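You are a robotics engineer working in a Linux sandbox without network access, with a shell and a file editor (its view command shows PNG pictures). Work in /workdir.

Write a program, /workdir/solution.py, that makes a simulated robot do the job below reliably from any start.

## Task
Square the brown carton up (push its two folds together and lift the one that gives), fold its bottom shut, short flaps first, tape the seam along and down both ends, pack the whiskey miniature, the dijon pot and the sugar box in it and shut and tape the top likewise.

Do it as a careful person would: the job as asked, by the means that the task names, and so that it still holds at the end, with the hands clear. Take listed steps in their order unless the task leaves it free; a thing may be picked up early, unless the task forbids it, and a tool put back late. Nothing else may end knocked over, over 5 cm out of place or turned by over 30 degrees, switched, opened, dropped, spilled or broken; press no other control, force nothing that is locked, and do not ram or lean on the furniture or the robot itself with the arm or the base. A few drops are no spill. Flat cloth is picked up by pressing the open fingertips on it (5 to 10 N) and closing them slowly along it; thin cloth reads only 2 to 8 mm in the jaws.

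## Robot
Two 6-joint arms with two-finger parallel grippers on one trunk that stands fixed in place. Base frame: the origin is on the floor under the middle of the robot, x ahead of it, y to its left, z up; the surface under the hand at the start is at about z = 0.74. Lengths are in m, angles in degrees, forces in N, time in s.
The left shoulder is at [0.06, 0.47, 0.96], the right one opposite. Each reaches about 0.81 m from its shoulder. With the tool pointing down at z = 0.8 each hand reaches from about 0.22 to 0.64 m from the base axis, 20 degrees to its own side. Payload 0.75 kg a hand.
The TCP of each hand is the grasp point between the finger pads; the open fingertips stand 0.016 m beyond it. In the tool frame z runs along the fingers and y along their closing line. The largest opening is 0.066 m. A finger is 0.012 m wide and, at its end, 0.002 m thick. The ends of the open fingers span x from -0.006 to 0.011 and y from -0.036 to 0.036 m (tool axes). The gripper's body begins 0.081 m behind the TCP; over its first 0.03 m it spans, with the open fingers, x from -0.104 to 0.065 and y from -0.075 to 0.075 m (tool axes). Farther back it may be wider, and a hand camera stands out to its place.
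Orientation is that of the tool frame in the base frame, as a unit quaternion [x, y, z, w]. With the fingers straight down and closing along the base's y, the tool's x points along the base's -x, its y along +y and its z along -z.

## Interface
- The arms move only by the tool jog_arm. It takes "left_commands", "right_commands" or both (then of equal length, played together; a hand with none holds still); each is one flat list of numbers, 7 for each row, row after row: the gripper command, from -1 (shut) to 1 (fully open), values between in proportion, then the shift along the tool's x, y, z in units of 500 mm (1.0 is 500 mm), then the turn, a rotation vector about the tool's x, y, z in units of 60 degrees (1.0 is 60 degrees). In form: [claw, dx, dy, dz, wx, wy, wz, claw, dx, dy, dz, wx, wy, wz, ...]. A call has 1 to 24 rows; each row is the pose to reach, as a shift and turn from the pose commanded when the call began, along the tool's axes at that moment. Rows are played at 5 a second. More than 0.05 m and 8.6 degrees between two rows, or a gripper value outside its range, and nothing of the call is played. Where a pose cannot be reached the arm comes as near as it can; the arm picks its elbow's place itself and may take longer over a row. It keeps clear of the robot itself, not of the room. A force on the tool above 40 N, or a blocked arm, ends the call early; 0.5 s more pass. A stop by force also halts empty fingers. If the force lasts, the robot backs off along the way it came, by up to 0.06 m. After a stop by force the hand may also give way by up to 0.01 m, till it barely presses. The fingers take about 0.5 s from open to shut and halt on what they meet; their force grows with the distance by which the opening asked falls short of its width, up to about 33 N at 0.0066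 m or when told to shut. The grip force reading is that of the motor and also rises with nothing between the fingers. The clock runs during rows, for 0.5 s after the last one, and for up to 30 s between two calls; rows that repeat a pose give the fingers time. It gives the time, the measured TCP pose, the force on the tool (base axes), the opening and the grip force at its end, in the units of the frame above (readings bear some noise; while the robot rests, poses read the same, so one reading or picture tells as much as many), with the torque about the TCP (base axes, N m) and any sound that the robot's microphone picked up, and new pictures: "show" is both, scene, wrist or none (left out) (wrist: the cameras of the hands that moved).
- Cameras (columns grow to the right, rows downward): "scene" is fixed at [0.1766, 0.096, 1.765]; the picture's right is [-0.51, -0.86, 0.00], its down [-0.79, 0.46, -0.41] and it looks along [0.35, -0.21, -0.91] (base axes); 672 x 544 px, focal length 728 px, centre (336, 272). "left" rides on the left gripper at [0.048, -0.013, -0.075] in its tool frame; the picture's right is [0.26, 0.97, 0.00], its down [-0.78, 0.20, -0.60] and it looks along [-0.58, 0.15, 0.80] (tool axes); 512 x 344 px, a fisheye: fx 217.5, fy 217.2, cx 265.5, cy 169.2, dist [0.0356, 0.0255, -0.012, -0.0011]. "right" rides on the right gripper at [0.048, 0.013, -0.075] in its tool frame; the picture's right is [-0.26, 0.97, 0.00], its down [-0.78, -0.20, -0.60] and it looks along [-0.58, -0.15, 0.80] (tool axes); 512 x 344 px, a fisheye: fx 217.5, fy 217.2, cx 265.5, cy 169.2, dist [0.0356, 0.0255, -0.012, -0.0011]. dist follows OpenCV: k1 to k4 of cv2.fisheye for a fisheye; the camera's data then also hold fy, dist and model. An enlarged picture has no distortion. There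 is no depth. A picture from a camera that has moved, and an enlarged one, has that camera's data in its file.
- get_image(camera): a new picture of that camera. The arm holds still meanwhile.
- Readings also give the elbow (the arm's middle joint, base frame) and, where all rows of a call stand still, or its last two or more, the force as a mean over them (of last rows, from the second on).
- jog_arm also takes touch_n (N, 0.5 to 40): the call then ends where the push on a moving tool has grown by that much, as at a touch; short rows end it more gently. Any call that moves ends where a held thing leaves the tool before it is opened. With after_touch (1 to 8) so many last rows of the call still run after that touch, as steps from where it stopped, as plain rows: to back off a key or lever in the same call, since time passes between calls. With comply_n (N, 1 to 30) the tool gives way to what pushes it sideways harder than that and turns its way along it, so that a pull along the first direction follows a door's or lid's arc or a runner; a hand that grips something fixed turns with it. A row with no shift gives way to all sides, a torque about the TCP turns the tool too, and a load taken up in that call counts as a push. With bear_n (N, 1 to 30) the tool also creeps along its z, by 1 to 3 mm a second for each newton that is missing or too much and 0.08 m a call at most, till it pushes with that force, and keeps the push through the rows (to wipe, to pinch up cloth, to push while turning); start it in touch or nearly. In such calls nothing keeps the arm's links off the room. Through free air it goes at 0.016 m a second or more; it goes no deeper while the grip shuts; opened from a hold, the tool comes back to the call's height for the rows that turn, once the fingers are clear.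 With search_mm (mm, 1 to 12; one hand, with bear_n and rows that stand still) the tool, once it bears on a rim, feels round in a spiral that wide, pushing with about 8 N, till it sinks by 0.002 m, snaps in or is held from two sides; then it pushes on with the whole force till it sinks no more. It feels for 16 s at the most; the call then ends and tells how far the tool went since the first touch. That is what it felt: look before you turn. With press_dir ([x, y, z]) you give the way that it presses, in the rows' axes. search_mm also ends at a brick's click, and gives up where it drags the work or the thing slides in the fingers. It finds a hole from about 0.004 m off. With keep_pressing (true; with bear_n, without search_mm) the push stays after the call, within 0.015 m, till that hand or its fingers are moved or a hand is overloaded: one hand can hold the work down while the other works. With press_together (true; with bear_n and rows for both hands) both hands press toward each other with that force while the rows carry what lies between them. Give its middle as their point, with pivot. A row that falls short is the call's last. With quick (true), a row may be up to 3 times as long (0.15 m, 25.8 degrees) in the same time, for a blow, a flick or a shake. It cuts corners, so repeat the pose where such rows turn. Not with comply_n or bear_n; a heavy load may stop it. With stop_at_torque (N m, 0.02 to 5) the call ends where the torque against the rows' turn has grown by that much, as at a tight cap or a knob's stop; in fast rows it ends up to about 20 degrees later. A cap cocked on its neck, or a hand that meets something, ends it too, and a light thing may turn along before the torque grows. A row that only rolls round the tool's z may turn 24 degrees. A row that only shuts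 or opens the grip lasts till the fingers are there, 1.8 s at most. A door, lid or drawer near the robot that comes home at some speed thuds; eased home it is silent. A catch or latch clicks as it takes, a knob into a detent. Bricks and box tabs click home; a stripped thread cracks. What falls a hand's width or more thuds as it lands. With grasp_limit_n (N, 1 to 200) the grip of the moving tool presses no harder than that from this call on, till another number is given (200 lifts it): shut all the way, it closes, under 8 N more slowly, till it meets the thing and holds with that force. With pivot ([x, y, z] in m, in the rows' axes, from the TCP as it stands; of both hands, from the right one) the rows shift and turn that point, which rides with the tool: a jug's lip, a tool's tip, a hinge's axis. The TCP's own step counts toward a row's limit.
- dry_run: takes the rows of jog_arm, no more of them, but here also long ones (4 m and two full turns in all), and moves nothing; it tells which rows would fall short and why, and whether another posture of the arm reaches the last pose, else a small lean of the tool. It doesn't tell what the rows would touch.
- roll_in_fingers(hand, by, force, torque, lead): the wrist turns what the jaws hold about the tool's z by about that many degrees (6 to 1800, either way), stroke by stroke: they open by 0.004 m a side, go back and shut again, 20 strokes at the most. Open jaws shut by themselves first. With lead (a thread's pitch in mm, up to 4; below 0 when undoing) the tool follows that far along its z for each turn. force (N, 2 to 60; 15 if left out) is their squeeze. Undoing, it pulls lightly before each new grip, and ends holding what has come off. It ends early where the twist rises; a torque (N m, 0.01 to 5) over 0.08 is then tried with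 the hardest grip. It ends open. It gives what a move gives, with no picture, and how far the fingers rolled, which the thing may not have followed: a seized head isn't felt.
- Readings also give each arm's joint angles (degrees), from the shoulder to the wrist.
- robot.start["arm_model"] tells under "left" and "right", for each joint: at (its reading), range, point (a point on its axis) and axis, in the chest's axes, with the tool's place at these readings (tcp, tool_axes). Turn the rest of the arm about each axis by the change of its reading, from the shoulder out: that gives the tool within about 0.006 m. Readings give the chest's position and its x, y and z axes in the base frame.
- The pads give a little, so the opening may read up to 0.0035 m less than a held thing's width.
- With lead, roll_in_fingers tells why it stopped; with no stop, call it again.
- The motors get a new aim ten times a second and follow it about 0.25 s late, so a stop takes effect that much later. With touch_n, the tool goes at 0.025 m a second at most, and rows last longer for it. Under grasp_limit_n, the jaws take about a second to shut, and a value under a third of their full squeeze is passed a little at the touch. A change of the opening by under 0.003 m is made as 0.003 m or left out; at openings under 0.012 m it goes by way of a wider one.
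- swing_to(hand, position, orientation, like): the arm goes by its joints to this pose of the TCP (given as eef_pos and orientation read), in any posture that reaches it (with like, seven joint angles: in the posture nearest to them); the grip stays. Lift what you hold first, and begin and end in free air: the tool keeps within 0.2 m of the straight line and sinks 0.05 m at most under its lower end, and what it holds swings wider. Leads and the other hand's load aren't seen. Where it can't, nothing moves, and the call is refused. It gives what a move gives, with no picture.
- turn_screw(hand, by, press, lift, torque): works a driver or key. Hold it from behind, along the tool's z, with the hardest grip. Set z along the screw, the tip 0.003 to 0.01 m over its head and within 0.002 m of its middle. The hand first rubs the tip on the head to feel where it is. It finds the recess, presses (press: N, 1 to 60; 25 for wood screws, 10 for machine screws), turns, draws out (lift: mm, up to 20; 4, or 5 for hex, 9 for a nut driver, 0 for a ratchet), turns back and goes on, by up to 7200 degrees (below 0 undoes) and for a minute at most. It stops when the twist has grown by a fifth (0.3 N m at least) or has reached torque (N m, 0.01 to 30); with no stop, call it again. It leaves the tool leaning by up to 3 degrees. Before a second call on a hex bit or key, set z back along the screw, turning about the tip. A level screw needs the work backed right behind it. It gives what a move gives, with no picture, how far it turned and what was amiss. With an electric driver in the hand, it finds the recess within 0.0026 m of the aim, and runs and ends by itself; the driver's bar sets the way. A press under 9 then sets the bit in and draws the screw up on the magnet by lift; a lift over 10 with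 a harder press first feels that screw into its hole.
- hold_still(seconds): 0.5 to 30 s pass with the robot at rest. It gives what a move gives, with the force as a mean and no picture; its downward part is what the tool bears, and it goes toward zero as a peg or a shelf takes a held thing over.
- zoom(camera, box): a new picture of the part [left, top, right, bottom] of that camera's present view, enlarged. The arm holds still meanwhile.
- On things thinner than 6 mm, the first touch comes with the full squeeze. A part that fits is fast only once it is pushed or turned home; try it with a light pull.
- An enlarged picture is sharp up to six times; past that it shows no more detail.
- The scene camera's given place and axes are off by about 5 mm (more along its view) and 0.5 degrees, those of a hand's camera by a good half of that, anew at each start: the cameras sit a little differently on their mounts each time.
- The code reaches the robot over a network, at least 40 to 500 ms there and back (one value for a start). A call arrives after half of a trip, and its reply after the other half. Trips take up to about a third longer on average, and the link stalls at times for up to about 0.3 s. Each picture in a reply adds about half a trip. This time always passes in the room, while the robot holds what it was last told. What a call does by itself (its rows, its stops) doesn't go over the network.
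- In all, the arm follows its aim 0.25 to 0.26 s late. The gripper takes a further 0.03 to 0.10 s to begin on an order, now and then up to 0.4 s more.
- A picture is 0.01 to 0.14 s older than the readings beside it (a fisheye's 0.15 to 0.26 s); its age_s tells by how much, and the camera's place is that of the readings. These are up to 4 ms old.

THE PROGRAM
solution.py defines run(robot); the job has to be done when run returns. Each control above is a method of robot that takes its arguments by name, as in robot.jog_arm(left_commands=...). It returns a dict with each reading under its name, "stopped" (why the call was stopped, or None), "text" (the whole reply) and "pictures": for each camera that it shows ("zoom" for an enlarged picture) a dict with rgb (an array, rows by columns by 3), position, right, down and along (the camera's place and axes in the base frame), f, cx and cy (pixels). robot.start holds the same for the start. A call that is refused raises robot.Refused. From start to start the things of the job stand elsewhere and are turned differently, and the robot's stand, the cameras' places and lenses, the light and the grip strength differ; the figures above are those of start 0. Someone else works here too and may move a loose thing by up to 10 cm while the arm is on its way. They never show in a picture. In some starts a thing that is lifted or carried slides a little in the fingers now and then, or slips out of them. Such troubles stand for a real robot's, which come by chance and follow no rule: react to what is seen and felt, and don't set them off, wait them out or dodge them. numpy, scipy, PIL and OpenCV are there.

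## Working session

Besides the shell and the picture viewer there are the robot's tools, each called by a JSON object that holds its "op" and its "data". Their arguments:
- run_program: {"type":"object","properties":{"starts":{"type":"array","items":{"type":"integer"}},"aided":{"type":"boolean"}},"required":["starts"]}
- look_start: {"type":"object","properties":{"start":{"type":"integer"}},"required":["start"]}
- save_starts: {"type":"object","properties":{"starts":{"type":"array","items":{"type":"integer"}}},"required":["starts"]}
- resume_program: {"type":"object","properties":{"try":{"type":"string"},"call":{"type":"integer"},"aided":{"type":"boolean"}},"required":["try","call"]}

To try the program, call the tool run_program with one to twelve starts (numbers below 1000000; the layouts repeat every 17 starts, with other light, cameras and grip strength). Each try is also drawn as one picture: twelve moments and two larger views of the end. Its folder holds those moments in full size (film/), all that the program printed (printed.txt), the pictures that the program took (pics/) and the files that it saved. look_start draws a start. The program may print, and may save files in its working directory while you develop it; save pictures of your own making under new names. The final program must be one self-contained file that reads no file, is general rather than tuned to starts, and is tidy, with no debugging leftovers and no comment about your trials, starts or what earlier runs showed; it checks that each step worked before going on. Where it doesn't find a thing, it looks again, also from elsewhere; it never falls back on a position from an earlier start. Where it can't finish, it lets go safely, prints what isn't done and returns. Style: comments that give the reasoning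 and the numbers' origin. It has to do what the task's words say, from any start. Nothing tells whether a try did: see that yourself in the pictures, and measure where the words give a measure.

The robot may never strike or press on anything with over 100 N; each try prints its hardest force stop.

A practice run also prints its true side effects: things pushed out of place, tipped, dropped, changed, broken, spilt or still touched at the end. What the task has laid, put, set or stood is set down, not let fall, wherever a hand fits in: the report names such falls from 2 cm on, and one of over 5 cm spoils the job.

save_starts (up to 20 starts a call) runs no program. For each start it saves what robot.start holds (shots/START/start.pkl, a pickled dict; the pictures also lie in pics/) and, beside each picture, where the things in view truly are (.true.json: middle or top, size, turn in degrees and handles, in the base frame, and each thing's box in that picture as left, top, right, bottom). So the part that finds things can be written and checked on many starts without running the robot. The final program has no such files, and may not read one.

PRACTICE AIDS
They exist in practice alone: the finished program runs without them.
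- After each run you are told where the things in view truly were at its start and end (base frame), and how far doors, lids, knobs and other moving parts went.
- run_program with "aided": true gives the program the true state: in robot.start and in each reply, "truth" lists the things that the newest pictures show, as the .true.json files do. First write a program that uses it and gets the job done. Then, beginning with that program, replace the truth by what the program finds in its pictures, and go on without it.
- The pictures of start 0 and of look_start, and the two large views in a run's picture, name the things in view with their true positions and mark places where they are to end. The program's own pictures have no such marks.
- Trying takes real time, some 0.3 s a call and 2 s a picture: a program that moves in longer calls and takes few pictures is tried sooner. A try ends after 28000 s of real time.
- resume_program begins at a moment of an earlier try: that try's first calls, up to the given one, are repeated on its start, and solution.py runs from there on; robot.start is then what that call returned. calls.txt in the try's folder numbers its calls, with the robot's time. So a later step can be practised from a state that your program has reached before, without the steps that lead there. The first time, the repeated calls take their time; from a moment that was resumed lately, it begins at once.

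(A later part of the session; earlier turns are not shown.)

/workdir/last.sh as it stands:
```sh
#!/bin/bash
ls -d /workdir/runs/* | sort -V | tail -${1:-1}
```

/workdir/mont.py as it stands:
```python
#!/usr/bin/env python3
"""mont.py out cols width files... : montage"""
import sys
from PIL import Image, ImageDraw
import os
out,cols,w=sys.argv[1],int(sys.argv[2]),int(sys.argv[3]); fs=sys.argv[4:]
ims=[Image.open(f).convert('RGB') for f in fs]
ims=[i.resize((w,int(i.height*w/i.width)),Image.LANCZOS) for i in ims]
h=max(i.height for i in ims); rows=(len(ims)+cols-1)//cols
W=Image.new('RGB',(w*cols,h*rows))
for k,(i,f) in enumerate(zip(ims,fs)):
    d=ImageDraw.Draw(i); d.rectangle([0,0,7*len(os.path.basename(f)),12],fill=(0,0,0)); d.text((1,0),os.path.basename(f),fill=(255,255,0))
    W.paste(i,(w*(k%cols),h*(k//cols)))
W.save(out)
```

```bash
cd /workdir && cat src/g_bench.py src/i_erect.py src/z_job.py
```

```text
# ---------------------------------------------------------------------------
# The bench: what lies where, and looking after it
# ---------------------------------------------------------------------------

class Bench:
    """The robot with its picture of the board and the carton."""

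    # Out of the scene camera's way. The left hand stays in front of its shoulder: a wall is beyond.
    REST = {'left': pose([0.28, 0.45, 1.1], DOWN), 'right': pose([0.25, -0.72, 1.1], rot(Z, -30) @ DOWN)}

    def __init__(self, robot):
        self.rig = Rig(robot)
        self.left, self.right = self.arms = self.rig.arms
        self.sight = Sight(self.rig)
        self.board = None
        self.flat = True
        self.skew = 0.0
        self.upper, self.lower = dict.fromkeys(SIDE_OF, 0.0), 0.0  # the flaps' angles
        self.turning = None  # during a turn: the pose, skew and flaps that it should end with

    @property
    def carton(self):
        """The carton's pose; the small tilt that it has, or seems to have, is left out."""
        T = self.sight.carton
        return pose(T[:3, 3], rot(Z, heading(T[:3, 0])) @ (np.eye(3) if T[2, 2] > 0.7 else rot(X, 90)))

    @property
    def top(self):
        """The pose of the middle of the upper seam."""
        return shift(self.carton, (HINGE_LONG + CARD / 2) * Z)

    def plates(self, shape=None):
        if self.flat:
            return flat_panels()
        skew, *upper = [self.skew, *self.upper.values()] if shape is None else shape
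        return panels(skew, upper, [self.lower] * 4)

    def place(self, y, z):
        """The place to work at: in easy reach, on the board, and with room for the gun before the leaflet."""
        bx, by = self.board[:2, 3]
        return np.array([np.clip(0.41, bx - 0.075, bx + 0.02), min(y, by + BOARD_HALF[1] - 0.095), z])

    def station(self, height):
        """The carton's pose for taping, worked out from the arms' geometry.

        Far out it is turned right, so that the right arm is not stretched at the far end;
        close in it is turned left, so that its forearm does not run out of roll at the near end.
        """
        x = self.place(0, 0)[0]
        y, turn = (np.interp(x, [0.367, 0.427], ends) for ends in ([-0.045, -0.07], [5, -4]))
        return pose(self.place(y, BOARD + height), rot(Z, turn))

    def is_at(self, T):
        distance, angle = apart(self.carton, T)
        return distance < 0.018 and angle < 5

    def rest(self, *arms):
        self.rig.travel({arm: self.REST[arm.name] for arm in arms or self.arms})

    def overviews(self):
        """Pictures of the whole bench: the scene camera's, then the hands' from on high."""
        self.rest()
        yield self.sight.picture('scene')
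        for arm, y in ((self.right, -0.25), (self.left, -0.1), (self.right, -0.1)):
            self.rig.travel({arm: arm.viewing(np.array([0.42, y, BOARD]), 0.42 * Z + 0.08 * arm.out)})
            yield self.sight.picture(arm.name)
            self.rest(arm)

    def find_flat(self):
        """Find the board and the flat carton on it afresh."""
        for pic in self.overviews():
            board, on_rim = find_rectangle(pic, BOARD, BOARD_HALF, 'grey', 'brown', range(-6, 7, 2))
            flat, on_edge = find_rectangle(pic, BOARD + 0.008, (HINGE_LONG + FLAP, FOLD), 'brown', 'grey',
                                           range(-45, 46, 3))
            self.sight.expect(shift(flat, -0.008 * Z), [0.015, 0.015, 0.0007], [0.2, 0.2, 2.5])
            if on_rim > 0.25 and on_edge > 0.35 and self.sight.learn(pic, self.plates):
                self.board = board
                return
        raise Trouble('the flat carton is not to be seen on the board')

    def calibrate(self):
        """Each hand looks at the flat carton in four postures; that tells the errors of its readings."""
        for _ in range(3):
            self.find_flat()
            before, pics = self.sight.carton, []
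            for arm in self.arms:
                for side, back, up, spin in ((0.1, 0.05, 0.3, 0), (0.16, -0.03, 0.28, 60),
                                             (0.06, 0.12, 0.27, -45), (0.22, 0.1, 0.3, 20)):
                    view = arm.viewing(before[:3, 3], side * arm.out - back * X + up * Z, -spin * arm.out[1])
                    self.rig.travel({arm: view}, {arm: OPEN}, height=0.9)
                    pics.append(self.sight.picture(arm.name))
                self.rest(arm)
            # A carton that was moved meanwhile would be taken for an error of the arm.
            self.find_flat()
            if apart(before, self.sight.carton)[0] > 0.012:
                continue
            for pic in pics[::2]:
                self.sight.learn_mount(pic)
            taken = [pic['camera'] for pic in pics if self.sight.learn(pic, self.plates)]
            if min(taken.count(arm.name) for arm in self.arms) >= 2:
                return self.find_flat()
        raise Trouble("the hands' cameras do not agree on where the carton is")

    @staticmethod
    def lying(skew):
        """The pose of the carton that lies on a long wall, in the frame that it had when flat."""
        return pose([0, 0.07 - SHORT * sin(skew), CARD / 2 + SHORT * cos(skew)], rot(Z, -90) @ rot(X, 90))

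    def find_lying(self, F):
        """See how far the carton has come open from lying flat at F: square, part of the way, or not at all."""
        self.rest()
        pic = self.sight.picture('scene')
        self.flat, self.skew = False, 3.0
        self.expect(F @ self.lying(self.skew), 0.012)
        if self.sight.learn(pic, self.plates, [self.skew, 0, 0, 0, 0], [3, 0, 0, 0, 0], least=0.6):
            return
        found = {skew: self.sight.search(pic, self.plates([skew, 0, 0, 0, 0]), F @ self.lying(skew))
                 for skew in range(3, 90, 12)}
        self.skew = max(found, key=lambda skew: found[skew][0])
        self.flat = self.skew > 80
        self.expect(found[self.skew][1])

    def expect(self, T, by=0.008, turn=3.0):
        """The carton has been put at about T."""
        self.sight.expect(T, [by, by, 0.0007 if self.flat else 0.002], [0.2, 0.2, turn] if self.flat else [1, 1, turn])

    def assume(self, T, skew, upper, lower):
        self.skew, self.upper, self.lower = skew, upper, lower
        self.expect(T)

    def look_again(self):
        """After trouble the carton may have been pushed aside, and a turn may or may not have come off."""
        if self.flat:
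            return
        if self.turning:
            pic, found = self.sight.picture('scene'), []
            for T, *shape in ((self.carton, self.skew, self.upper, self.lower), self.turning):
                self.assume(T, *shape)
                found.append((*self.sight.search(pic, self.plates(), T), *shape))
            self.assume(*max(found, key=lambda f: f[0])[1:])
        self.inspect()

    def glance(self, cameras, swing=8):
        """Take in pictures from where the cameras are; returns those that show the carton as expected."""
        shape, spread = ([], []) if self.flat else ([self.skew, *self.upper.values()], [3] + [swing] * 4)
        pics = [self.sight.picture(camera) for camera in cameras]
        return [pic for pic in pics if self.sight.learn(pic, self.plates, shape, spread)]

    def inspect(self, *arms):
        """Look at the carton from both sides, and measure its place, its skew and its flaps."""
        arms = arms or self.arms
        for attempt in range(3):
            middle = self.carton[:3, 3] + 0.03 * Z
            self.rig.travel({arm: arm.viewing(middle, 0.16 * arm.out + (0.06 * attempt - 0.05) * X + 0.25 * Z)
                             for arm in arms}, dict.fromkeys(arms, OPEN))
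            self.expect(self.sight.carton, 0.008 * (1 + attempt))
            pics = self.glance([arm.name for arm in arms] + ['scene'], swing=12)
            if sum(pic['camera'] != 'scene' for pic in pics) >= (len(arms) if attempt == 0 else 1):
                return self.measure(pics)
            pic = self.sight.picture(arms[0].name)
            if attempt == 0:
                self.rest(*arms)
                pic = self.sight.picture('scene')
            self.expect(self.sight.search(pic, self.plates(), self.carton)[1])
        raise Trouble('the carton is not to be seen as it should be')

    def measure(self, pics):
        """Try each flap through its whole swing, and the skew, against the pictures."""
        views = [(pic, Edges(pic, colours(pic)['brown'])) for pic in map(self.sight.corrected, pics)]
        if not self.flat:
            shape = [self.skew, *self.upper.values()]
            for i, values in enumerate([self.skew + np.arange(-12, 13)] + [np.arange(-120, 131, 3)] * 4):
                if i in (1, 2) and min(shape[3:]) > 35:
                    continue  # the short flaps are under the long ones
                # Where the pictures tell little, what was expected decides.
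                shape[i] = max(values, key=lambda v: self.sight.agreement(
                    views, self.sight.carton, self.plates(shape[:i] + [v] + shape[i + 1:])) - 0.05 * abs(v - shape[i]))
            self.skew, self.upper = shape[0], dict(zip(SIDE_OF, shape[1:]))
        return [pic for pic, _ in views]


# ---------------------------------------------------------------------------
# Squaring the carton up and turning it
# ---------------------------------------------------------------------------

LYING = 0.0735  # height of the carton's middle over the board: on a long wall,
ON_FLAPS = HINGE_LONG + FLAP  # on the ends of its open flaps,
ON_BOTTOM = 0.054  # and on its shut bottom
# Fingertips aimed this near to the middle, 8 and 5 mm into the walls, hold the carton by its ends or its sides.
END_GAP, SIDE_GAP = LONG + CARD / 2 - 0.008, SHORT + CARD / 2 - 0.005


def slanted(arm, tilt):
    """Tool axes that point down and in from the arm's own side, closing along y."""
    return rot(X, -arm.out[1] * tilt) @ DOWN


def draw_in(bench):
    """Slide the flat carton, under a fingertip, to where both hands reach its folds."""
    rig, arm = bench.rig, bench.right
    for _ in range(5):
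        bench.find_flat()
        # The right hand has to clear the gun, and the left one needs board under it.
        way = bench.place(np.clip(-0.11, *bench.board[1, 3] + [0.1, 0.19]), BOARD) - bench.carton[:3, 3]
        if norm(way[:2]) < 0.03:
            return
        T = tip_at(put(bench.carton, [0, 0, 0.012]) + 0.03 * level(way), slanted(arm, 20))
        rig.travel({arm: shift(T, 0.02 * Z)}, {arm: SHUT}, Goods.LOW)
        # Aiming 12 mm too low presses with about 12 N. The dragging finger trails its command.
        rig.go({arm: shift(T, -0.012 * Z)}, step=0.006)
        for _ in range(3):
            rig.by({arm: (T[:3, 3] + way - arm.pose[:3, 3]) * [1, 1, 0]}, step=0.015)
        rig.by({arm: 0.05 * Z})
    raise Trouble('the flat carton does not slide to the middle')


def square_up(bench):
    """Push the folds together, lift the right one, which gives, and bend the creases past square."""
    # The flat carton gives only if the right fold is pushed just over its crease, which lies 8.4 mm up.
    for height in (0.0094, 0.0102, 0.0086, 0.0094, 0.011, 0.0078, 0.009, 0.0098):
        if bench.flat:
            draw_in(bench)
            bench.inspect()
        opener = Opener(bench)
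        try:
            if opener.buckle(height) if bench.flat else opener.take_up():
                opener.swing()
        except Trouble as why:
            print(f'Squaring up again: {why}')
        opener.let_go()
        bench.find_lying(opener.flat)
        if not bench.flat:
            bench.inspect()
            if abs(bench.skew) <= 8:
                return
    raise Trouble('the carton does not stay square')


class Opener:
    """Opens the carton between both hands. The fingers are shut, since one alone wedges itself into a fold.

    The long wall on the board stays there: the left hand stops it, and the right one swings the rest up.
    """

    PUSH = 0.011  # the arms are soft: aiming this far into both folds presses with about 15 N

    def __init__(self, bench):
        self.rig, self.left, self.right = bench.rig, bench.left, bench.right
        self.flat = bench.carton if bench.flat else bench.carton @ inv(bench.lying(bench.skew))  # its frame when flat
        self.flat[2, 3] = BOARD
        self.angle = 0 if bench.flat else 90 - bench.skew
        self.zero = dict.fromkeys(bench.arms, 0.0)  # where each hand feels the board

    def at(self, arm, inward, z, tilt=35):
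        return self.flat @ tip_at((FOLD - inward) * arm.out + (z + self.zero[arm]) * Z, slanted(arm, tilt))

    def tip(self, arm):
        return put(inv(self.flat) @ arm.pose, FINGERTIP * Z) - self.zero[arm] * Z

    def rising(self, angle, push):
        """The right fold, which swings up about the short wall's lower crease, 0.14 m from it."""
        return self.at(self.right, push + 0.14 * (1 - cos(angle)), 0.005 + 0.14 * sin(angle),
                       np.interp(angle, [22, 80], [35, 45]))

    def lifting(self, angle, push):
        """The left fold, which swings up about the other end of the long wall, 0.2 m from it."""
        return self.at(self.left, push + 0.2 * (1 - cos(angle)), 0.2 * sin(angle), 35 + min(10, angle / 2))

    def take_up(self):
        """Bring the shut fingertips beside both folds."""
        ready = {self.left: self.lifting(0, -0.016), self.right: self.rising(self.angle, -0.016)}
        self.rig.travel({arm: shift(T, 0.03 * Z) for arm, T in ready.items()}, dict.fromkeys(ready, SHUT),
                        Goods.LOW + 0.15 * sin(self.angle))
        self.rig.reach({arm: shift(T, 0.002 * Z) for arm, T in ready.items()})
        return True

    def buckle(self, height):
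        """Start the flat carton opening; False if it does not give."""
        rig, left, right = self.rig, self.left, self.right
        self.take_up()
        # A millimetre matters here, so both hands feel for the board. A tip's corner is 1 mm under its middle.
        for arm in rig.arms:
            for z in np.arange(-0.001, -0.012, -0.0015):
                before = self.tip(arm)[2]
                rig.go({arm: self.at(arm, -0.016, z)}, step=0.004, rest=1)
                if self.tip(arm)[2] > max(z + 0.003, before - 0.0004):
                    break
            dbg('zero', round(z * 1e3, 1), arm.force.round())
            self.zero[arm] = self.tip(arm)[2] - 0.0011
        rig.go({arm: self.at(arm, -0.016, 0.02) for arm in rig.arms}, step=0.008)
        # A moving hand does not keep its height, so the right one stands still and the carton is pushed onto it.
        aim_at = height + 0.004
        rig.go({left: self.at(left, -0.009, -0.001), right: self.at(right, -0.006, aim_at)}, step=0.004)
        for _ in range(8):
            lacking = height - self.tip(right)[2]
            if abs(lacking) < 0.0004:
                break
            aim_at += 0.7 * lacking
            rig.go({right: self.at(right, -0.006, aim_at)}, step=0.002)
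        dbg('set', [round(z * 1e3, 1) for z in self.zero.values()], [round(self.tip(a)[2] * 1e3, 1) for a in rig.arms])
        self.flat = shift(self.flat, -0.008 * self.flat[:3, 1])
        rig.go({left: self.at(left, 0.008, -0.001)}, step=0.004)
        across = norm(self.tip(left) - self.tip(right))
        dbg('touch', [round(self.tip(a)[2] * 1e3, 1) for a in rig.arms], round(left.force[1]), round(right.force[1]))
        for self.angle in (9, 14, 19, 24, 29):
            rig.go({left: self.lifting(0, self.PUSH), right: self.rising(self.angle, self.PUSH)}, step=0.004)
            dbg('lift', self.angle, round((norm(self.tip(left) - self.tip(right)) - across) * 1e3, 1), left.force.round(), right.force.round())
            # It gives at about 15 N; much more would only drive the tips into the folds.
            if -right.force[1] > 23:
                break
        # Open by that much, it is 10 mm shorter from fold to fold; fingers that slipped off feel nothing.
        if norm(self.tip(left) - self.tip(right)) < across - 0.007 and 5 < norm(right.force) and self.angle == 29:
            return True
        rig.go({left: self.at(left, 0.004, 0.001), right: self.at(right, 0.004, height)}, step=0.004)
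        return False

    def swing(self):
        rig, left, right, push = self.rig, self.left, self.right, self.PUSH
        angles = [a for a in (20, 35, 50, 65, 80) if a >= min(self.angle, 80)]
        rig.go({left: self.lifting(0, push), right: [self.rising(a, push) for a in angles]}, step=0.008)
        dbg('up', left.force.round(), right.force.round())
        # The creases spring back by 45 degrees, so the carton is folded on by that much the other way.
        angles = (10, 25, 35, 42, 44)
        rig.go({left: [self.lifting(a, push + 0.003) for a in angles],
                right: [self.rising(min(88, 80 + a / 3), push + 0.003) for a in angles]}, step=0.008)
        dbg('over', left.force.round(), right.force.round(), peek('over', 'left'))
        rig.go({left: [self.lifting(a, push) for a in (40, 30, 20, 10)]}, step=0.008)
        rig.go({left: self.lifting(2, push - 0.005), right: self.rising(84, push - 0.01)}, step=0.008)

    def let_go(self):
        self.rig.by({arm: 0.02 * arm.out + 0.002 * Z for arm in self.rig.arms}, step=0.006)
        self.rig.by({arm: 0.02 * arm.out + 0.02 * Z for arm in self.rig.arms}, step=0.008)
        dbg(peek('let go', 'right'))


def clamping(bench, middle, roll, lift, gap, yaw=0.0):
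    """Both hands with their fingertips toward each other, gap off the middle, the wrists lifted a little."""
    poses = {}
    for arm in bench.arms:
        R = rot(X, arm.out[1] * lift) @ rot(Y, roll) @ aim(-arm.out, arm.out[1] * X)
        poses[arm] = pose(middle, rot(Z, yaw)) @ tip_at(gap * arm.out, R)
    return poses


def clamp(bench, middle, roll, gap, yaw):
    """Take the carton between two walls. Two fingertips on one side and one on the other keep it from spinning.

    The hands come down clear of flaps that hang outward; at the board, the wrists are
    lifted by 12 degrees for the cameras to clear it.
    """
    rig = bench.rig
    rig.travel(clamping(bench, middle + 0.03 * Z, roll, 25, gap + 0.085, yaw), {bench.left: OPEN, bench.right: SHUT})
    rig.reach(clamping(bench, middle, roll, 12, gap + 0.026, yaw))
    rig.go(clamping(bench, middle, roll, 12, gap, yaw), step=0.004)


def lead(bench, way, step):
    """Move both hands through a list of clampings."""
    bench.rig.go({arm: [poses[arm] for poses in way] for arm in bench.arms}, step=step)


def unclamp(bench, middle, roll, lift, gap, yaw=0.0):
    lead(bench, [clamping(bench, middle, roll, lift, gap + 0.03, yaw),
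                 clamping(bench, middle + 0.02 * Z, roll, lift + 10, gap + 0.085, yaw)], 0.01)


def turn_between(bench, start, yaw, gap, rolls, high, end):
    """Carry the carton from start to end between the hands, and roll it on the way."""
    first, last, lift = rolls[0], rolls[-1], 12 if end[2] < 0.85 else 0
    clamp(bench, start, first, gap, yaw)
    lead(bench, [clamping(bench, start + 0.03 * Z, first, 10, gap, yaw)]
         + [clamping(bench, np.array([*end[:2], high]), roll, 0, gap) for roll in rolls]
         + [clamping(bench, end + 0.012 * Z, last, lift, gap)], 0.012)
    bench.rig.go(clamping(bench, end - 0.002 * Z, last, lift, gap), step=0.004)
    unclamp(bench, end, last, lift, gap)


def stand_on_flaps(bench):
    """Stand the carton on its top flaps, bottom up."""
    if bench.carton[2, 2] < 0.7:
        B, end = bench.carton, bench.place(-0.04, BOARD + ON_FLAPS)
        bench.turning = pose(end, rot(Z, -90)), bench.skew, bench.upper, bench.lower
        turn_between(bench, B[:3, 3], heading(B[:3, 0]) + 90, END_GAP, (0, 30, 60, 90), end[2] + 0.05, end)
        bench.assume(*bench.turning)
        bench.inspect()
    bench.turning = None


def turn_over(bench):
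    """Turn the carton onto its taped bottom. It is held off its middle, so that the hands end clear of the board."""
    if not bench.lower:
        B, end = bench.carton, bench.station(ON_BOTTOM)[:3, 3]
        bench.turning = pose(end), -bench.skew, dict.fromkeys(SIDE_OF, 0.0), 90.0
        turn_between(bench, B[:3, 3] - 0.02 * Z, heading(B[:3, 0]), SIDE_GAP, range(180, -1, -30), 0.925,
                     end + 0.02 * Z)
        bench.assume(*bench.turning)
        bench.inspect()
    bench.turning = None


def bring(bench, end):
    """Slide the standing carton to the pose end, between its long walls."""
    for _ in range(4):
        if bench.is_at(end):
            return
        B = bench.carton
        way = [shift(blend(B, end, t), max(0.0, 0.825 - end[2, 3]) * Z) for t in np.linspace(0, 1, 5)]
        way = [(T[:3, 3], heading(T[:3, 0])) for T in way]
        clamp(bench, way[0][0], 0, SIDE_GAP, way[0][1])
        lead(bench, [clamping(bench, middle, 0, 12, SIDE_GAP, yaw) for middle, yaw in way], 0.006)
        unclamp(bench, way[-1][0], 0, 12, SIDE_GAP, way[-1][1])
        bench.expect(end)
        bench.inspect()
    raise Trouble('the carton does not slide into place')


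class Job:
    def __init__(self, robot):
        self.bench = Bench(robot)
        self.goods = Goods(self.bench)
        self.gun = Gun(self.bench)

    def steps(self):
        bench = self.bench
        return [('finding the carton', bench.calibrate),
                ('setting the goods aside', self.goods.set_aside),
                ('squaring the carton up', lambda: square_up(bench)),
                ('standing it bottom up', lambda: stand_on_flaps(bench)),
                ("folding the bottom's short flaps", lambda: fold_bottom_ends(bench)),
                ('turning it lengthwise', lambda: turn_lengthwise(bench)),
                ("folding the bottom's long flaps", lambda: fold_sides(bench)),
                ('taping the bottom', lambda: tape_seam(bench, self.gun)),
                ('turning the carton over', lambda: turn_over(bench)),
                ('opening its top', lambda: open_top(bench)),
                ('packing the goods', self.goods.pack),
                ('shutting the top', lambda: fold_top(bench)),
                ('taping the top', lambda: tape_seam(bench, self.gun)),
                ('taking the hands clear', bench.rest)]

    def attempt(self, name, step):
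        """Do a step; after trouble, let go, look at the carton afresh and take the step up again."""
        for again in range(3):
            try:
                if again:
                    self.bench.look_again()
                step()
                return True
            except (Trouble, self.bench.rig.robot.Refused) as why:
                print(f'Trouble with {name}: {why}.')
                dbg('TROUBLE', why, traceback.format_exc()[-500:])
                self.let_go()
        return False

    def let_go(self):
        """Set down what the hands hold and take them clear, as far as that can be done."""
        bench, rig = self.bench, self.bench.rig

        def set_down():
            for arm in bench.arms:
                if arm.holding:
                    arm.holding = None
                    rig.feel(arm, shift(arm.goal, (TABLE + 0.02 - arm.goal[2, 3]) * Z), 5, 0.0)

        def back_off():
            rig.grip({arm: min(OPEN, arm.opening + 0.012) for arm in bench.arms})
            rig.by({arm: -0.06 * arm.goal[:3, 2] for arm in bench.arms}, step=0.01)

        for tidy in [self.gun.put_back] * self.gun.is_raised() + [set_down, back_off, bench.rest]:
            try:
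                tidy()
            except (Trouble, rig.robot.Refused) as why:
                print(f'While letting go: {why}')


def run(robot):
    job = Job(robot)
    steps = job.steps()
    for i, (name, step) in enumerate(steps):
        if not job.attempt(name, step):
            print('Not done: ' + '; '.join(name for name, _ in steps[i:]) + '.')
            return
    print('The carton is packed and taped at both ends.')
```

```bash
cd /workdir && cat dev/shim.py dev/go.py dev/exp.py build.sh lg.sh; grep -n "D4\|D5\|D6" runs/111_start6/log.txt; sed -n '/D4/,$p' runs/111_start6/log.txt | cut -c1-220 | head -90
```

```text
# ===================== development shim (not part of the final file) =====================
import pickle, os, sys, time, traceback
np.set_printoptions(precision=3, suppress=True, linewidth=170)
class Spy:
    def __init__(s, robot):
        s.r = robot; s.start = robot.start; s.Refused = robot.Refused; s.truth = {}; s.fresh = {}; s.n = 0; s.note(robot.start)
    def note(s, r):
        if 'time_s' in r: s.time = r['time_s']
        if r.get('truth'):
            s.fresh = {t['name'].replace('brown carton ', ''): t for t in r['truth']}; s.truth.update(s.fresh)
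        s.last = r
    def __getattr__(s, name):
        f = getattr(s.r, name)
        def g(**kw):
            r = f(**kw); s.n += 1; s.note(r)
            if r.get('stopped') and 'as was asked' not in r['stopped'] and not ('left the tool' in r['stopped'] and not JOB.bench.left.holding and not JOB.bench.right.holding): print('[stop]', s.n, end=' '); log('  [stop]', s.n, r['stopped'][:120])
            return r
        return g
    def angles(s):
        return ' '.join(sorted(k.replace(' flap', '').replace(' bottom', 'B').replace(' top', 'T').replace(' wall', 'W') + f'={t["now"]:.0f}' for k, t in s.fresh.items() if 'now' in t))

def box_true(T):
    g=lambda k:np.array(T[k]['centre'])
    walls={'left':'left wall','right':'right wall','back':'back wall','front':'brown carton'}
    have={k:g(v) for k,v in walls.items() if v in T}
    if 'left' in have and 'right' in have: return (have['left']+have['right'])/2, unit(have['left']-have['right'])
    if 'back' in have and 'front' in have and 'back wall' in T:
        ez=-np.array(T['back wall']['axis']); return (have['back']+have['front'])/2, np.cross(unit(have['back']-have['front']),ez)
    return None,None
SPY=None; QUIET=False
LOGF=None
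def log(*a,end='\n'):
    global LOGF
    LOGF=LOGF or open('log.txt','w',buffering=1)
    print(*a,file=LOGF,end=end)
def dbg(*a): log(' ',*a,'#',SPY.n)
def note(tag=''):
    if not SPY.fresh: return log(' ',tag,'#',SPY.n)
    c,ex=box_true(SPY.fresh); B=JOB.bench.sight.carton
    e='' if c is None else f"true {c.round(3)} yaw {wrap(heading(ex),180):.1f} err {((B[:3,3]-c)*1e3).round(0)} {wrap(heading(B[:3,0])-heading(ex),180):.1f}"
    log(' ',tag,'#',SPY.n,e,SPY.angles())
def peek(tag='',cam='scene'):
    SPY.get_image(camera=cam); note(tag)
def hand(arm,tag=''):
    log(' ',tag,arm.name[0],'p',arm.pose[:3,3].round(3),'lag',((arm.pose-arm.goal)[:3,3]*1e3).round(0),'F',arm.force.round(0),'o',arm.opening)
_learn=Sight.learn
def learn(self,pic,*a,**k):
    r=_learn(self,pic,*a,**k); QS.append(f"{pic['camera'][0]}{self.quality:.2f}{'' if r else '!'}"); return r
Sight.learn=learn; QS=[]
_inspect=Bench.inspect
def inspect_(self,*a,**k):
    QS.clear()
    try: return _inspect(self,*a,**k)
    finally: QUIET or note(f"inspect {' '.join(QS)} skew {self.skew:.0f} {[int(v) for v in self.upper.values()]}")
Bench.inspect=inspect_
class Pick(pickle.Pickler):
    def persistent_id(s,o):
        if isinstance(o,Spy): return ('spy','')
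        if isinstance(o,type) and globals().get(o.__name__) is o and o.__module__ not in ('builtins','numpy'): return ('cls',o.__name__)
class Unpick(pickle.Unpickler):
    def persistent_load(s,p): return SPY if p[0]=='spy' else globals()[p[1]]
def drive(robot,until=99):
    global SPY,JOB
    SPY=Spy(robot); first=0; key=lambda r:f"/workdir/state/job/{r['time_s']:.1f}_{r['left_eef_pos'][0]:.4f}_{r['right_eef_pos'][1]:.4f}.pkl"
    os.makedirs('/workdir/state/job',exist_ok=True)
    if robot.start['time_s']>0:
        nums=lambda f:np.array([float(v) for v in os.path.basename(f)[:-4].split('_')])
        f=min(os.listdir('/workdir/state/job'),key=lambda f:(np.abs(nums(f)-nums(key(robot.start)))*[1,300,300]).sum())
        JOB,first,SPY.n=Unpick(open('/workdir/state/job/'+f,'rb')).load()
        if not hasattr(JOB,'gun'): JOB.gun=Gun(JOB.bench)
        JOB.bench.rig.heard=Counter()
        if not hasattr(JOB.bench,'turning'): JOB.bench.turning=None; JOB.goods.aside={k:tuple(T[:2,3]) for k,T in JOB.goods.at.items()}
    else: JOB=Job(SPY)
    for i,(name,step) in list(enumerate(JOB.steps()))[first:until]:
        t0=time.time()
        if not JOB.attempt(name,step): peek(); return False
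        r=JOB.bench.rig.call('hold_still',seconds=0.5); Pick(open(key(r),'wb')).dump((JOB,i+1,SPY.n))
        print(f"D{i}#{SPY.n}",end=' '); log(f"D{i}#{SPY.n} t={r['time_s']:.0f}",dict(JOB.bench.rig.heard))
    return True
def gun_true():
    t=SPY.fresh.get('red tape gun')
    if t is None: return None
    c=np.array(t['centre']); d=c-np.array(t['handles'][0]); y=JOB.bench.right.pose[:3,1]
    if np.cross(d,y)@JOB.bench.right.pose[:3,2]>0: y=-y
    n=unit(np.cross(d,y)); ex=rot(n,-np.degrees(np.arctan2(0.017,0.094)))@unit(d); R=np.column_stack([ex,np.cross(n,ex),n])
    return pose(c+R@[0.1425,-0.0515,0],R)
def spy_gun(top,tag=''):
    SPY.get_image(camera='right'); G=gun_true(); a=JOB.bench.right
    if G is None: return print(tag)
    tag=re.sub(r'np.\w+64|[()]','',str(tag))
    if isinstance(tag,str): tag=re.sub(r'(\.\d{3})\d+',r'\1',tag)
    c,_=box_true(SPY.fresh); g=inv(top)@G; r=inv(top)@a.pose@inv(JOB.gun.hand); psi=lambda g:round(np.degrees(np.arctan2(g[0,0],-g[2,0])))
    log('  ',tag,'true',(g[:3,3]*1e3).round().astype(int),psi(g),'read',(r[:3,3]*1e3).round().astype(int),psi(r),'F',a.force.round().astype(int),'' if c is None else ((c-top[:3,3]+0.052*Z)*1e3).round().astype(int))

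def st(tag,F):
    b=JOB.bench; SPY.get_image(camera='left'); T=dict(SPY.fresh); SPY.get_image(camera='right'); T.update(SPY.fresh)
    tp=lambda a:(put(inv(F)@a.pose,FINGERTIP*Z)*1e3).round().astype(int); w=lambda k:(put(inv(F),T[k]['centre'])*1e3).round().astype(int) if k in T else None
    print(' ',str(tag).replace('np.float64',''),'F',round(b.left.force[1]),round(b.right.force[1]),[T[k]['now'] for k in ('left wall',) if k in T],end=';')
def keep_gun(g,pic):
    SPY.get_image(camera='scene'); G=gun_true()
    if G is None: SPY.get_image(camera='right'); G=gun_true()
    os.makedirs('/workdir/state/gun',exist_ok=True); pickle.dump((pic,g.arm.pose,g.hand,G),open(f'/workdir/state/gun/{SPY.time:.1f}.pkl','wb')); return ''
def gun_err(tag):
    SPY.get_image(camera='scene'); G=gun_true(); a=JOB.bench.right
    if G is None: SPY.get_image(camera='right'); G=gun_true()
    if G is None: return log(' ',tag,'no gun')
    f=lambda H:f"{((H[:3,3]-Gun.GRIP[:3,3])*1e3).round().astype(int)} {rotvec(H[:3,:3]@Gun.GRIP[:3,:3].T).round().astype(int)}"
    log(' ',tag,'#',SPY.n,'true',f(inv(G)@a.pose),'est',f(JOB.gun.hand),'roller err',(((a.pose@inv(JOB.gun.hand))[:3,3]-G[:3,3])*1e3).round().astype(int),'o',a.opening)
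def after(cls,name,fn):
    old=getattr(cls,name)
    def new(s,*a,**k):
        r=old(s,*a,**k); fn(name+(f' {r:.3f}' if isinstance(r,(float,np.integer)) else '')); return r
    setattr(cls,name,new)
for n_ in ('measure','settle'): after(Gun,n_,gun_err)
def load_state(robot,t):
    global SPY,JOB
    SPY=Spy(robot); f=min(os.listdir('/workdir/state/job'),key=lambda f:abs(float(f.split('_')[0])-t)); log(f)
    JOB,first,SPY.n=Unpick(open('/workdir/state/job/'+f,'rb')).load()
    for a in JOB.bench.arms: a.read(robot.start); a.jaws=SHUT if a.opening<0.03 else a.opening; a.sync()
    return JOB.bench
def run(robot):
    drive(robot)
def run(robot):
    global SPY
    SPY=Spy(robot); rig=Rig(SPY); T={}
    for c in ('left','right','scene'): SPY.get_image(camera=c); T.update(SPY.fresh)
    log([(put(a.pose,FINGERTIP*Z).round(3),a.force.round(),a.opening) for a in rig.arms])
    log({k:t.get('now',t['centre']) for k,t in T.items() if 'top flap' in k or 'gun' in k})
#!/bin/bash
# build.sh [exp]  : solution.py = parts (+ shim + experiment)
cd /workdir
if [ -z "$1" ]; then cat src/*.py | grep -v '^ *dbg(' > solution.py; else cat src/*.py dev/shim.py dev/$1.py > solution.py; fi
python3 -m py_compile solution.py && wc -l solution.py
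#!/bin/bash
# lg.sh [n last runs] : compact logs
for d in $(/workdir/last.sh ${1:-1}); do echo "== $(basename $d)"; sed -E 's/np.float64//g; s/ (back|front|left|right)[BTW]=-?[0-9]+//g' $d/log.txt | grep -vE "${SKIP:-confirm|^  t }" | cut -c1-${W:-170}; done
26:D4#311 t=476 {}
28:D5#335 t=511 {}
D4#311 t=476 {}
  inspect l0.80 r0.74 s0.82 skew 3 [90, 90, 0, 0] # 334 true [ 0.365 -0.043  0.873] yaw 3.4 err [ 1.  5. -0.] 0.4 backB=-1 backT=0 backW=93 frontB=-0 frontT=1 leftB=90 leftT=0 leftW=87 rightB=89 rightW=87
D5#335 t=511 {}
  inspect l0.75 r0.59 s0.69 skew 2 [88, 88, 45, 3] # 356 true [0.358 0.004 0.873] yaw -0.4 err [ 2.  1. -1.] 2.8 backB=46 backT=2 backW=93 frontB=2 frontT=-0 leftB=90 leftT=0 leftW=87 rightB=90
  inspect l0.43! r0.65! s0.81! l0.81 r0.70 s0.65 skew 4 [88, 88, 45, 3] # 391 true [0.349 0.064 0.873] yaw -5.6 err [ 2.  3. -0.] 3.1 backB=46 backT=2 backW=93 frontB=2 frontT=0 leftB=90 leftT=0 leftW=87 rightB=90
  inspect l0.48 r0.34! s0.28! l0.77 r0.67 s0.64 skew 3 [88, 88, 48, 3] # 428 true [0.351 0.118 0.873] yaw -11.7 err [ 3.  3. -1.] 3.4 backB=48 backT=2 backW=93 frontB=2 frontT=0 leftB=90 leftT=0 leftW=87 rightB=90
  TROUBLE the long flaps do not fold Traceback (most recent call last):
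  File "solution.py", line 2197, in attempt
    step()
    ~~~~^^
  File "solution.py", line 2182, in <lambda>
    ("folding the bottom's long flaps", lambda: fold_sides(bench)),
                                                ~~~~~~~~~~^^^^^^^
  File "solution.py", line 1806, in fold_sides
    raise Trouble('the long flaps do not fold')
<run_path>.Trouble: the long flaps do not fold
 # 428
  inspect l0.77 r0.83 s0.77 skew 3 [90, 90, 45, 3] # 445 true [0.351 0.118 0.873] yaw -11.7 err [ 3.  3. -2.] 3.0 backB=48 backT=2 backW=93 frontB=2 frontT=0 leftB=90 leftT=0 leftW=87 rightB=90
  inspect l0.50 r0.42! s0.37! l0.78 r0.66 s0.71 skew 3 [88, 88, 48, 3] # 478 true [0.35  0.172 0.87 ] yaw -14.5 err [4. 2. 0.] 3.3 backB=48 backT=1 backW=93 frontB=2 frontT=0 leftB=90 leftT=1 leftW=87 rightB=89
  inspect l0.81 r0.69 s0.65 skew 3 [88, 88, 48, 3] # 496 true [0.354 0.178 0.87 ] yaw -12.4 err [ 3.  3. -0.] 2.9 backB=46 backT=1 backW=93 frontB=2 frontT=0 leftB=90 leftT=1 leftW=87 rightB=89
  inspect l0.79 r0.68 s0.66 skew 2 [88, 88, 45, 3] # 513 true [0.355 0.189 0.869] yaw -12.4 err [ 3.  2. -1.] 3.2 backB=46 backT=1 backW=93 frontB=2 frontT=0 leftB=90 leftT=1 leftW=87 rightB=90
  TROUBLE the long flaps do not fold Traceback (most recent call last):
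  File "solution.py", line 2197, in attempt
    step()
    ~~~~^^
  File "solution.py", line 2182, in <lambda>
    ("folding the bottom's long flaps", lambda: fold_sides(bench)),
                                                ~~~~~~~~~~^^^^^^^
  File "solution.py", line 1806, in fold_sides
    raise Trouble('the long flaps do not fold')
<run_path>.Trouble: the long flaps do not fold
 # 513
  inspect l0.82 r0.75 s0.78 skew 3 [90, 90, 45, 3] # 531 true [0.355 0.189 0.869] yaw -12.4 err [ 3.  2. -1.] 3.4 backB=46 backT=1 backW=93 frontB=2 frontT=0 leftB=90 leftT=1 leftW=87 rightB=90
  inspect l0.84 r0.66 s0.63 skew 3 [88, 88, 48, 3] # 550 true [0.354 0.192 0.869] yaw -12.0 err [ 3.  3. -1.] 3.1 backB=47 backT=2 backW=93 frontB=2 frontT=0 leftB=90 leftT=1 leftW=87 rightB=90
  inspect l0.84 r0.68 s0.63 skew 3 [88, 88, 48, 3] # 567 true [0.354 0.196 0.868] yaw -11.5 err [ 4.  2. -0.] 2.8 backB=48 backT=2 backW=93 frontB=2 frontT=0 leftB=90 leftT=1 leftW=87 rightB=90
  inspect l0.79 r0.69 s0.60 skew 3 [88, 88, 48, 3] # 585 true [0.356 0.208 0.868] yaw -10.8 err [ 4.  2. -1.] 2.6 backB=48 backT=1 backW=93 frontB=2 frontT=0 leftB=90 leftT=1 leftW=87 rightB=90
  TROUBLE the long flaps do not fold Traceback (most recent call last):
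  File "solution.py", line 2197, in attempt
    step()
    ~~~~^^
  File "solution.py", line 2182, in <lambda>
    ("folding the bottom's long flaps", lambda: fold_sides(bench)),
                                                ~~~~~~~~~~^^^^^^^
  File "solution.py", line 1806, in fold_sides
    raise Trouble('the long flaps do not fold')
<run_path>.Trouble: the long flaps do not fold
 # 585
   # 594 true [0.356 0.208 0.868] yaw -10.8 err [ 4.  2. -1.] 2.6 backB=48 backT=1 backW=93 frontB=2 frontT=0 leftB=90 leftT=1 leftW=87 rightB=90
```

```bash
cd /workdir && ls runs/111_start6 runs/111_start6/pics | head -20; ls runs/111_start6/pics | wc -l; sed -n '330,360p' runs/111_start6/calls.txt | cut -c1-260; ls runs/111_start6/pics | awk -F_ '$1>=330 && $1<=360' | grep png
```

```text
runs/111_start6:
calls.txt
film
film.png
log.txt
pics
printed.txt
solution.py

runs/111_start6/pics:
000_left.json
000_left.png
000_right.json
000_right.png
000_scene.json
000_scene.png
008_scene.json
008_scene.png
017_left.json
017_left.png
186
330 502.6 s jog_arm
331 503.5 s jog_arm
332 503.6 s get_image
333 503.8 s get_image
334 503.9 s get_image
335 510.6 s hold_still
336 511.5 s jog_arm
337 514.0 s jog_arm
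338 515.4 s jog_arm
339 516.2 s jog_arm
340 517.0 s jog_arm
341 518.1 s jog_arm
342 522.8 s jog_arm
343 523.8 s jog_arm
344 525.2 s jog_arm
345 526.4 s jog_arm
346 527.5 s jog_arm
347 530.5 s jog_arm
348 531.4 s jog_arm
349 534.0 s jog_arm
350 534.9 s jog_arm
351 535.7 s jog_arm
352 536.5 s jog_arm
353 537.3 s jog_arm
354 537.5 s get_image
355 537.6 s get_image
356 537.8 s get_image
357 543.4 s jog_arm
358 545.9 s jog_arm
359 547.1 s jog_arm
360 548.0 s jog_arm
346_left.png
347_right.png
348_scene.png
```

```bash
cd /workdir && cat src/d_things.py | head -80; for s in 5 7 8 9 10; do echo == $s; grep -B1 -A2 "^D5" runs/111_start$s/log.txt | cut -c1-230; done
```

```text
# ---------------------------------------------------------------------------
# The carton. Its frame lies in the middle of the four walls, x along the long
# walls, z toward the end that is being worked on.
# ---------------------------------------------------------------------------

CARD = 0.0035                 # thickness
LONG, SHORT = 0.1018, 0.0718  # from the middle to the middle of the end and side walls
HINGE_LONG, HINGE_SHORT = 0.0505, 0.0465  # from the middle to the flaps' creases
FLAP = 0.071
FOLD = 0.17                   # from the middle of the flat carton to either fold
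SIDE_OF = {'far': X, 'near': -X, 'left': Y, 'right': -Y}


def panels(skew, upper, lower):
    """Walls and flaps as (middle, hinge direction, direction away from it, half sizes, skipped edges).

    upper and lower hold the flaps' angles in the order of SIDE_OF: 0 is in line
    with the wall, 90 is shut.
    """
    across = np.array([sin(skew), cos(skew), 0])
    out = []
    for i, side in enumerate(SIDE_OF.values()):
        if i < 2:
            middle, u, half, hinge = side * LONG, across, 0.07, HINGE_SHORT
        else:
            middle, u, half, hinge = side[1] * SHORT * across, X, 0.1, HINGE_LONG
        normal = np.cross(u, Z)
        normal *= np.sign(normal @ side)
        # A crease shows as an edge only once it is well bent.
        out.append((middle, u, Z, half, hinge, (abs(lower[i]) < 25, abs(upper[i]) < 25)))
        for end, angle in ((Z, upper[i]), (-Z, lower[i])):
            v = cos(angle) * end - sin(angle) * normal
            out.append((middle + hinge * end + v * FLAP / 2, u, v, half - 0.003, FLAP / 2, (True, False)))
    return out


def flat_panels():
    """The same for the flat carton: x along its creases, y toward the left fold, z up from the board."""
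    out = []
    for y, z, half, hinge in ((0.10, 0.008, 0.07, HINGE_SHORT), (-0.07, 0.011, 0.1, HINGE_LONG),
                              (0.07, 0.002, 0.1, HINGE_LONG), (-0.10, 0.004, 0.07, HINGE_SHORT)):
        # The short walls slope from the lower layer to the upper one.
        middle, u = np.array([0, y, z]), rot(X, -2 * (half < 0.1)) @ Y
        out.append((middle, u, X, half, hinge, (True, True)))
        out += [(middle + end * (hinge + FLAP / 2), u, end, half - 0.003, FLAP / 2, (True, False)) for end in (X, -X)]
    return out


def _panel_samples():
    """Points on the rim of a unit panel: (u, v, face), the edge's direction and its outward normal."""
    rows = []
    for face in (-1, 1):
        for s in (-1, 1):
            rows += [(t, s, face, 1, 0, 0, s) for t in np.linspace(-0.92, 0.92, 14)]
            rows += [(s, t, face, 0, 1, s, 0) for t in np.linspace(-0.85, 0.85, 7)]
    return np.array(rows, float)


RIM = _panel_samples()


def carton_wire(T, plates, eye=None):
    """Points on the carton's edges, their directions and, given an eye, which it can see."""
    middle, u, v, hu, hv, skip = (np.array(column) for column in zip(*plates))
    n = np.cross(u, v)
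    axes = np.stack([u, v, n], 1)
    size = np.stack([hu, hv, np.full(len(hu), CARD / 2)], 1)
    points = middle[:, None] + (RIM[None, :, :3] * size[:, None]) @ axes
    tangents = RIM[:, 3:5] @ axes[:, :2]
    seen = None
    if eye is not None:
        eye = put(inv(T), eye)
        sight = eye - points
        face = (sight * n[:, None]).sum(2) * RIM[:, 2] > 0
        rim = (sight * (RIM[:, 5:7] @ axes[:, :2])).sum(2) > 0
        seen = (face | rim) & ~(skip[:, :1] & (RIM[:, 6] < 0)) & ~(skip[:, 1:] & (RIM[:, 6] > 0))
        for k in range(len(plates)):
            p, e = (points - middle[k]) @ axes[k].T, axes[k] @ (eye - middle[k])
== 5
  inspect l0.83 r0.82 s0.86 skew 3 [90, 78, 0, 0] # 316 true [ 0.424 -0.07   0.873] yaw -2.8 err [-1. -1.  1.] -0.7 backB=0 backT=1 backW=93 frontB=-1 frontT=-0 leftB=90 leftT=0 leftW=87 rightB=89 rightW=87
D5#317 t=508 {}
  inspect l0.83 r0.84 s0.86 skew 3 [88, 88, 51, 51] # 333 true [ 0.416 -0.068  0.873] yaw -6.0 err [-0. -1.  1.] 1.9 backB=51 backT=2 backW=93 frontB=52 frontT=-1 leftB=90 leftT=0 leftW=87 rightB=90
D6#334 t=536 {}
== 7
  inspect l0.78 r0.81 s0.81 skew 3 [90, 90, 0, 0] # 316 true [ 0.413 -0.066  0.873] yaw -4.8 err [2. 4. 1.] 3.0 backB=0 backT=1 backW=93 frontB=-0 frontT=0 leftB=90 leftT=0 leftW=87 rightB=90
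D5#317 t=565 {}
  inspect l0.77 r0.82 s0.86 skew 3 [88, 88, 51, 51] # 337 true [ 0.403 -0.066  0.873] yaw -4.0 err [3. 4. 0.] 2.6 backB=51 backT=1 backW=92 frontB=52 frontT=-0 leftB=90 leftT=0 leftW=88 rightB=90
D6#338 t=602 {}
== 8
  inspect l0.78 r0.80 s0.83 skew 2 [90, 90, 0, 0] # 342 true [ 0.372 -0.048  0.873] yaw 4.2 err [1. 3. 1.] 0.6 backB=0 backT=1 backW=93 frontB=-0 frontT=0 leftB=95 leftT=0 leftW=87 rightB=92 rightT=0 rightW=87
D5#343 t=639 {}
  inspect l0.85 r0.83 s0.87 skew 3 [88, 88, 51, 51] # 364 true [ 0.362 -0.052  0.873] yaw 0.8 err [2. 4. 0.] 3.2 backB=52 backT=0 backW=93 frontB=52 frontT=1 leftB=95 leftT=0 leftW=87 rightB=92 rightT=0
D6#365 t=680 {}
== 9
  inspect l0.82 r0.83 s0.86 skew 3 [90, 90, 0, 0] # 316 true [ 0.408 -0.064  0.873] yaw -4.8 err [3. 2. 1.] 2.8 backB=0 backT=2 backW=93 frontB=0 frontT=-1 leftB=91 leftT=0 leftW=87 rightB=92
D5#317 t=481 {}
  inspect l0.87 r0.81 s0.84 skew 3 [88, 88, 51, 51] # 335 true [ 0.398 -0.061  0.873] yaw -4.8 err [3. 0. 1.] 2.6 backB=51 backT=1 backW=93 frontB=51 frontT=-1 leftB=91 leftT=0 leftW=87 rightB=92
D6#336 t=510 {}
== 10
  inspect l0.70 r0.84 s0.80 skew 3 [90, 81, 0, 0] # 323 true [ 0.413 -0.062  0.873] yaw -4.0 err [-1.  0.  1.] 2.9 backB=0 backT=0 backW=93 frontB=-0 frontT=1 leftB=89 leftT=0 leftW=87 rightB=92
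D5#324 t=479 {}
  inspect l0.67 r0.81 s0.83 skew 2 [88, 88, 48, 54] # 344 true [ 0.41  -0.062  0.873] yaw -4.4 err [-1. -0.  2.] 3.0 backB=50 backT=0 backW=93 frontB=51 frontT=1 leftB=90 leftT=0 leftW=87 rightB=92
D6#345 t=510 {}
```

```bash
cd /workdir && ls runs/111_start6/pics | grep png | awk -F_ '$1>=300 && $1<=400'; python3 mont.py v/a.png 2 512 runs/111_start6/pics/32[4-6]_left.png runs/111_start6/pics/32[4-6]_right.png runs/111_start6/pics/346_left.png runs/111_start6/pics/347_right.png
```

```text
300_right.png
301_scene.png
324_left.png
325_right.png
326_scene.png
346_left.png
347_right.png
348_scene.png
371_left.png
372_right.png
373_scene.png
394_left.png
395_right.png
396_scene.png
```

View /workdir/v/a.png

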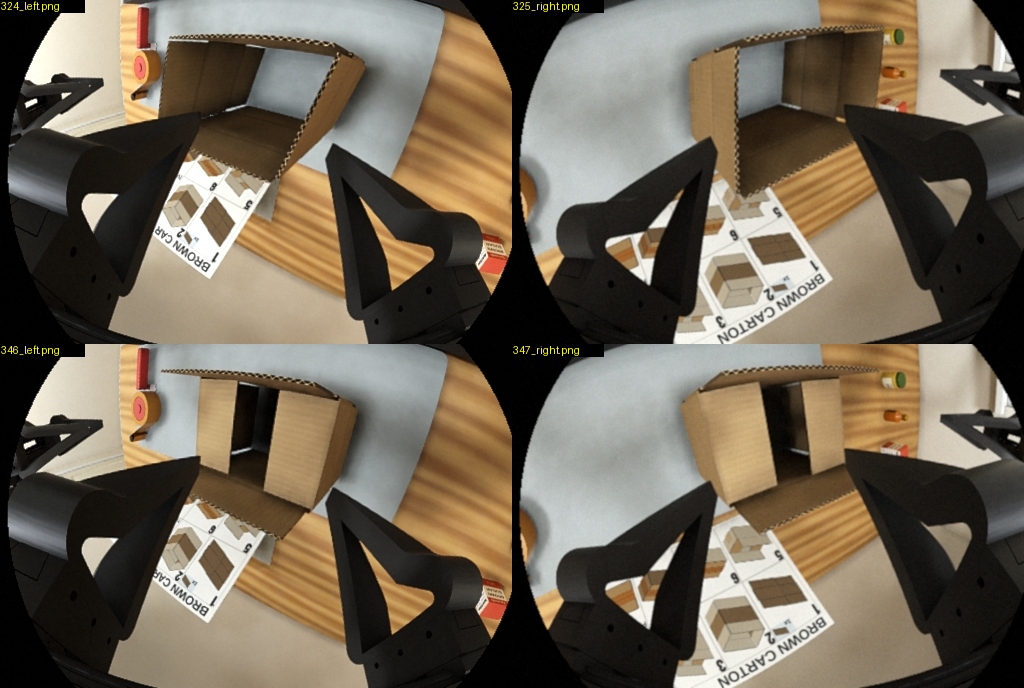

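```bash
cd /workdir && python3 mont.py v/a.png 2 512 runs/111_start6/pics/371_left.png runs/111_start6/pics/372_right.png runs/111_start6/pics/394_left.png runs/111_start6/pics/395_right.png; grep -n "" runs/111_start6/log.txt | sed -n '20,27p' | cut -c1-250
```

```text
20:  None # 251
21:  inspect l0.73 r0.69 s0.78 skew 5 [3, 0, 0, -6] # 266 true [ 0.371 -0.103  0.825] yaw -78.7 err [ 2.  2. -0.] 0.6 backB=0 backT=0 backW=96 frontB=0 frontT=0 leftB=0 leftT=0 leftW=84 rightB=0 rightT=-0 rightW=84
22:D2#267 t=397 {}
23:  inspect l0.76 r0.77 s0.76 skew 15 [3, 0, 0, 0] # 289 true [ 0.374 -0.048  0.873] yaw -89.2 err [ 1.  4. -0.] 0.8 backB=0 backT=0 backW=106 frontB=0 frontT=0 leftB=0 leftT=0 leftW=74 rightB=0 rightT=-0 rightW=74
24:D3#290 t=442 {}
25:  inspect l0.72 r0.72 s0.80 skew 3 [90, 90, 30, -3] # 310 true [ 0.376 -0.05   0.873] yaw 87.8 err [ 1.  5. -0.] 1.2 backB=-1 backT=0 backW=88 frontB=-1 frontT=1 leftB=90 leftT=0 leftW=92 rightB=89 rightT=-0 rightW=92
26:D4#311 t=476 {}
27:  inspect l0.80 r0.74 s0.82 skew 3 [90, 90, 0, 0] # 334 true [ 0.365 -0.043  0.873] yaw 3.4 err [ 1.  5. -0.] 0.4 backB=-1 backT=0 backW=93 frontB=-0 frontT=1 leftB=90 leftT=0 leftW=87 rightB=89 rightW=87
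```

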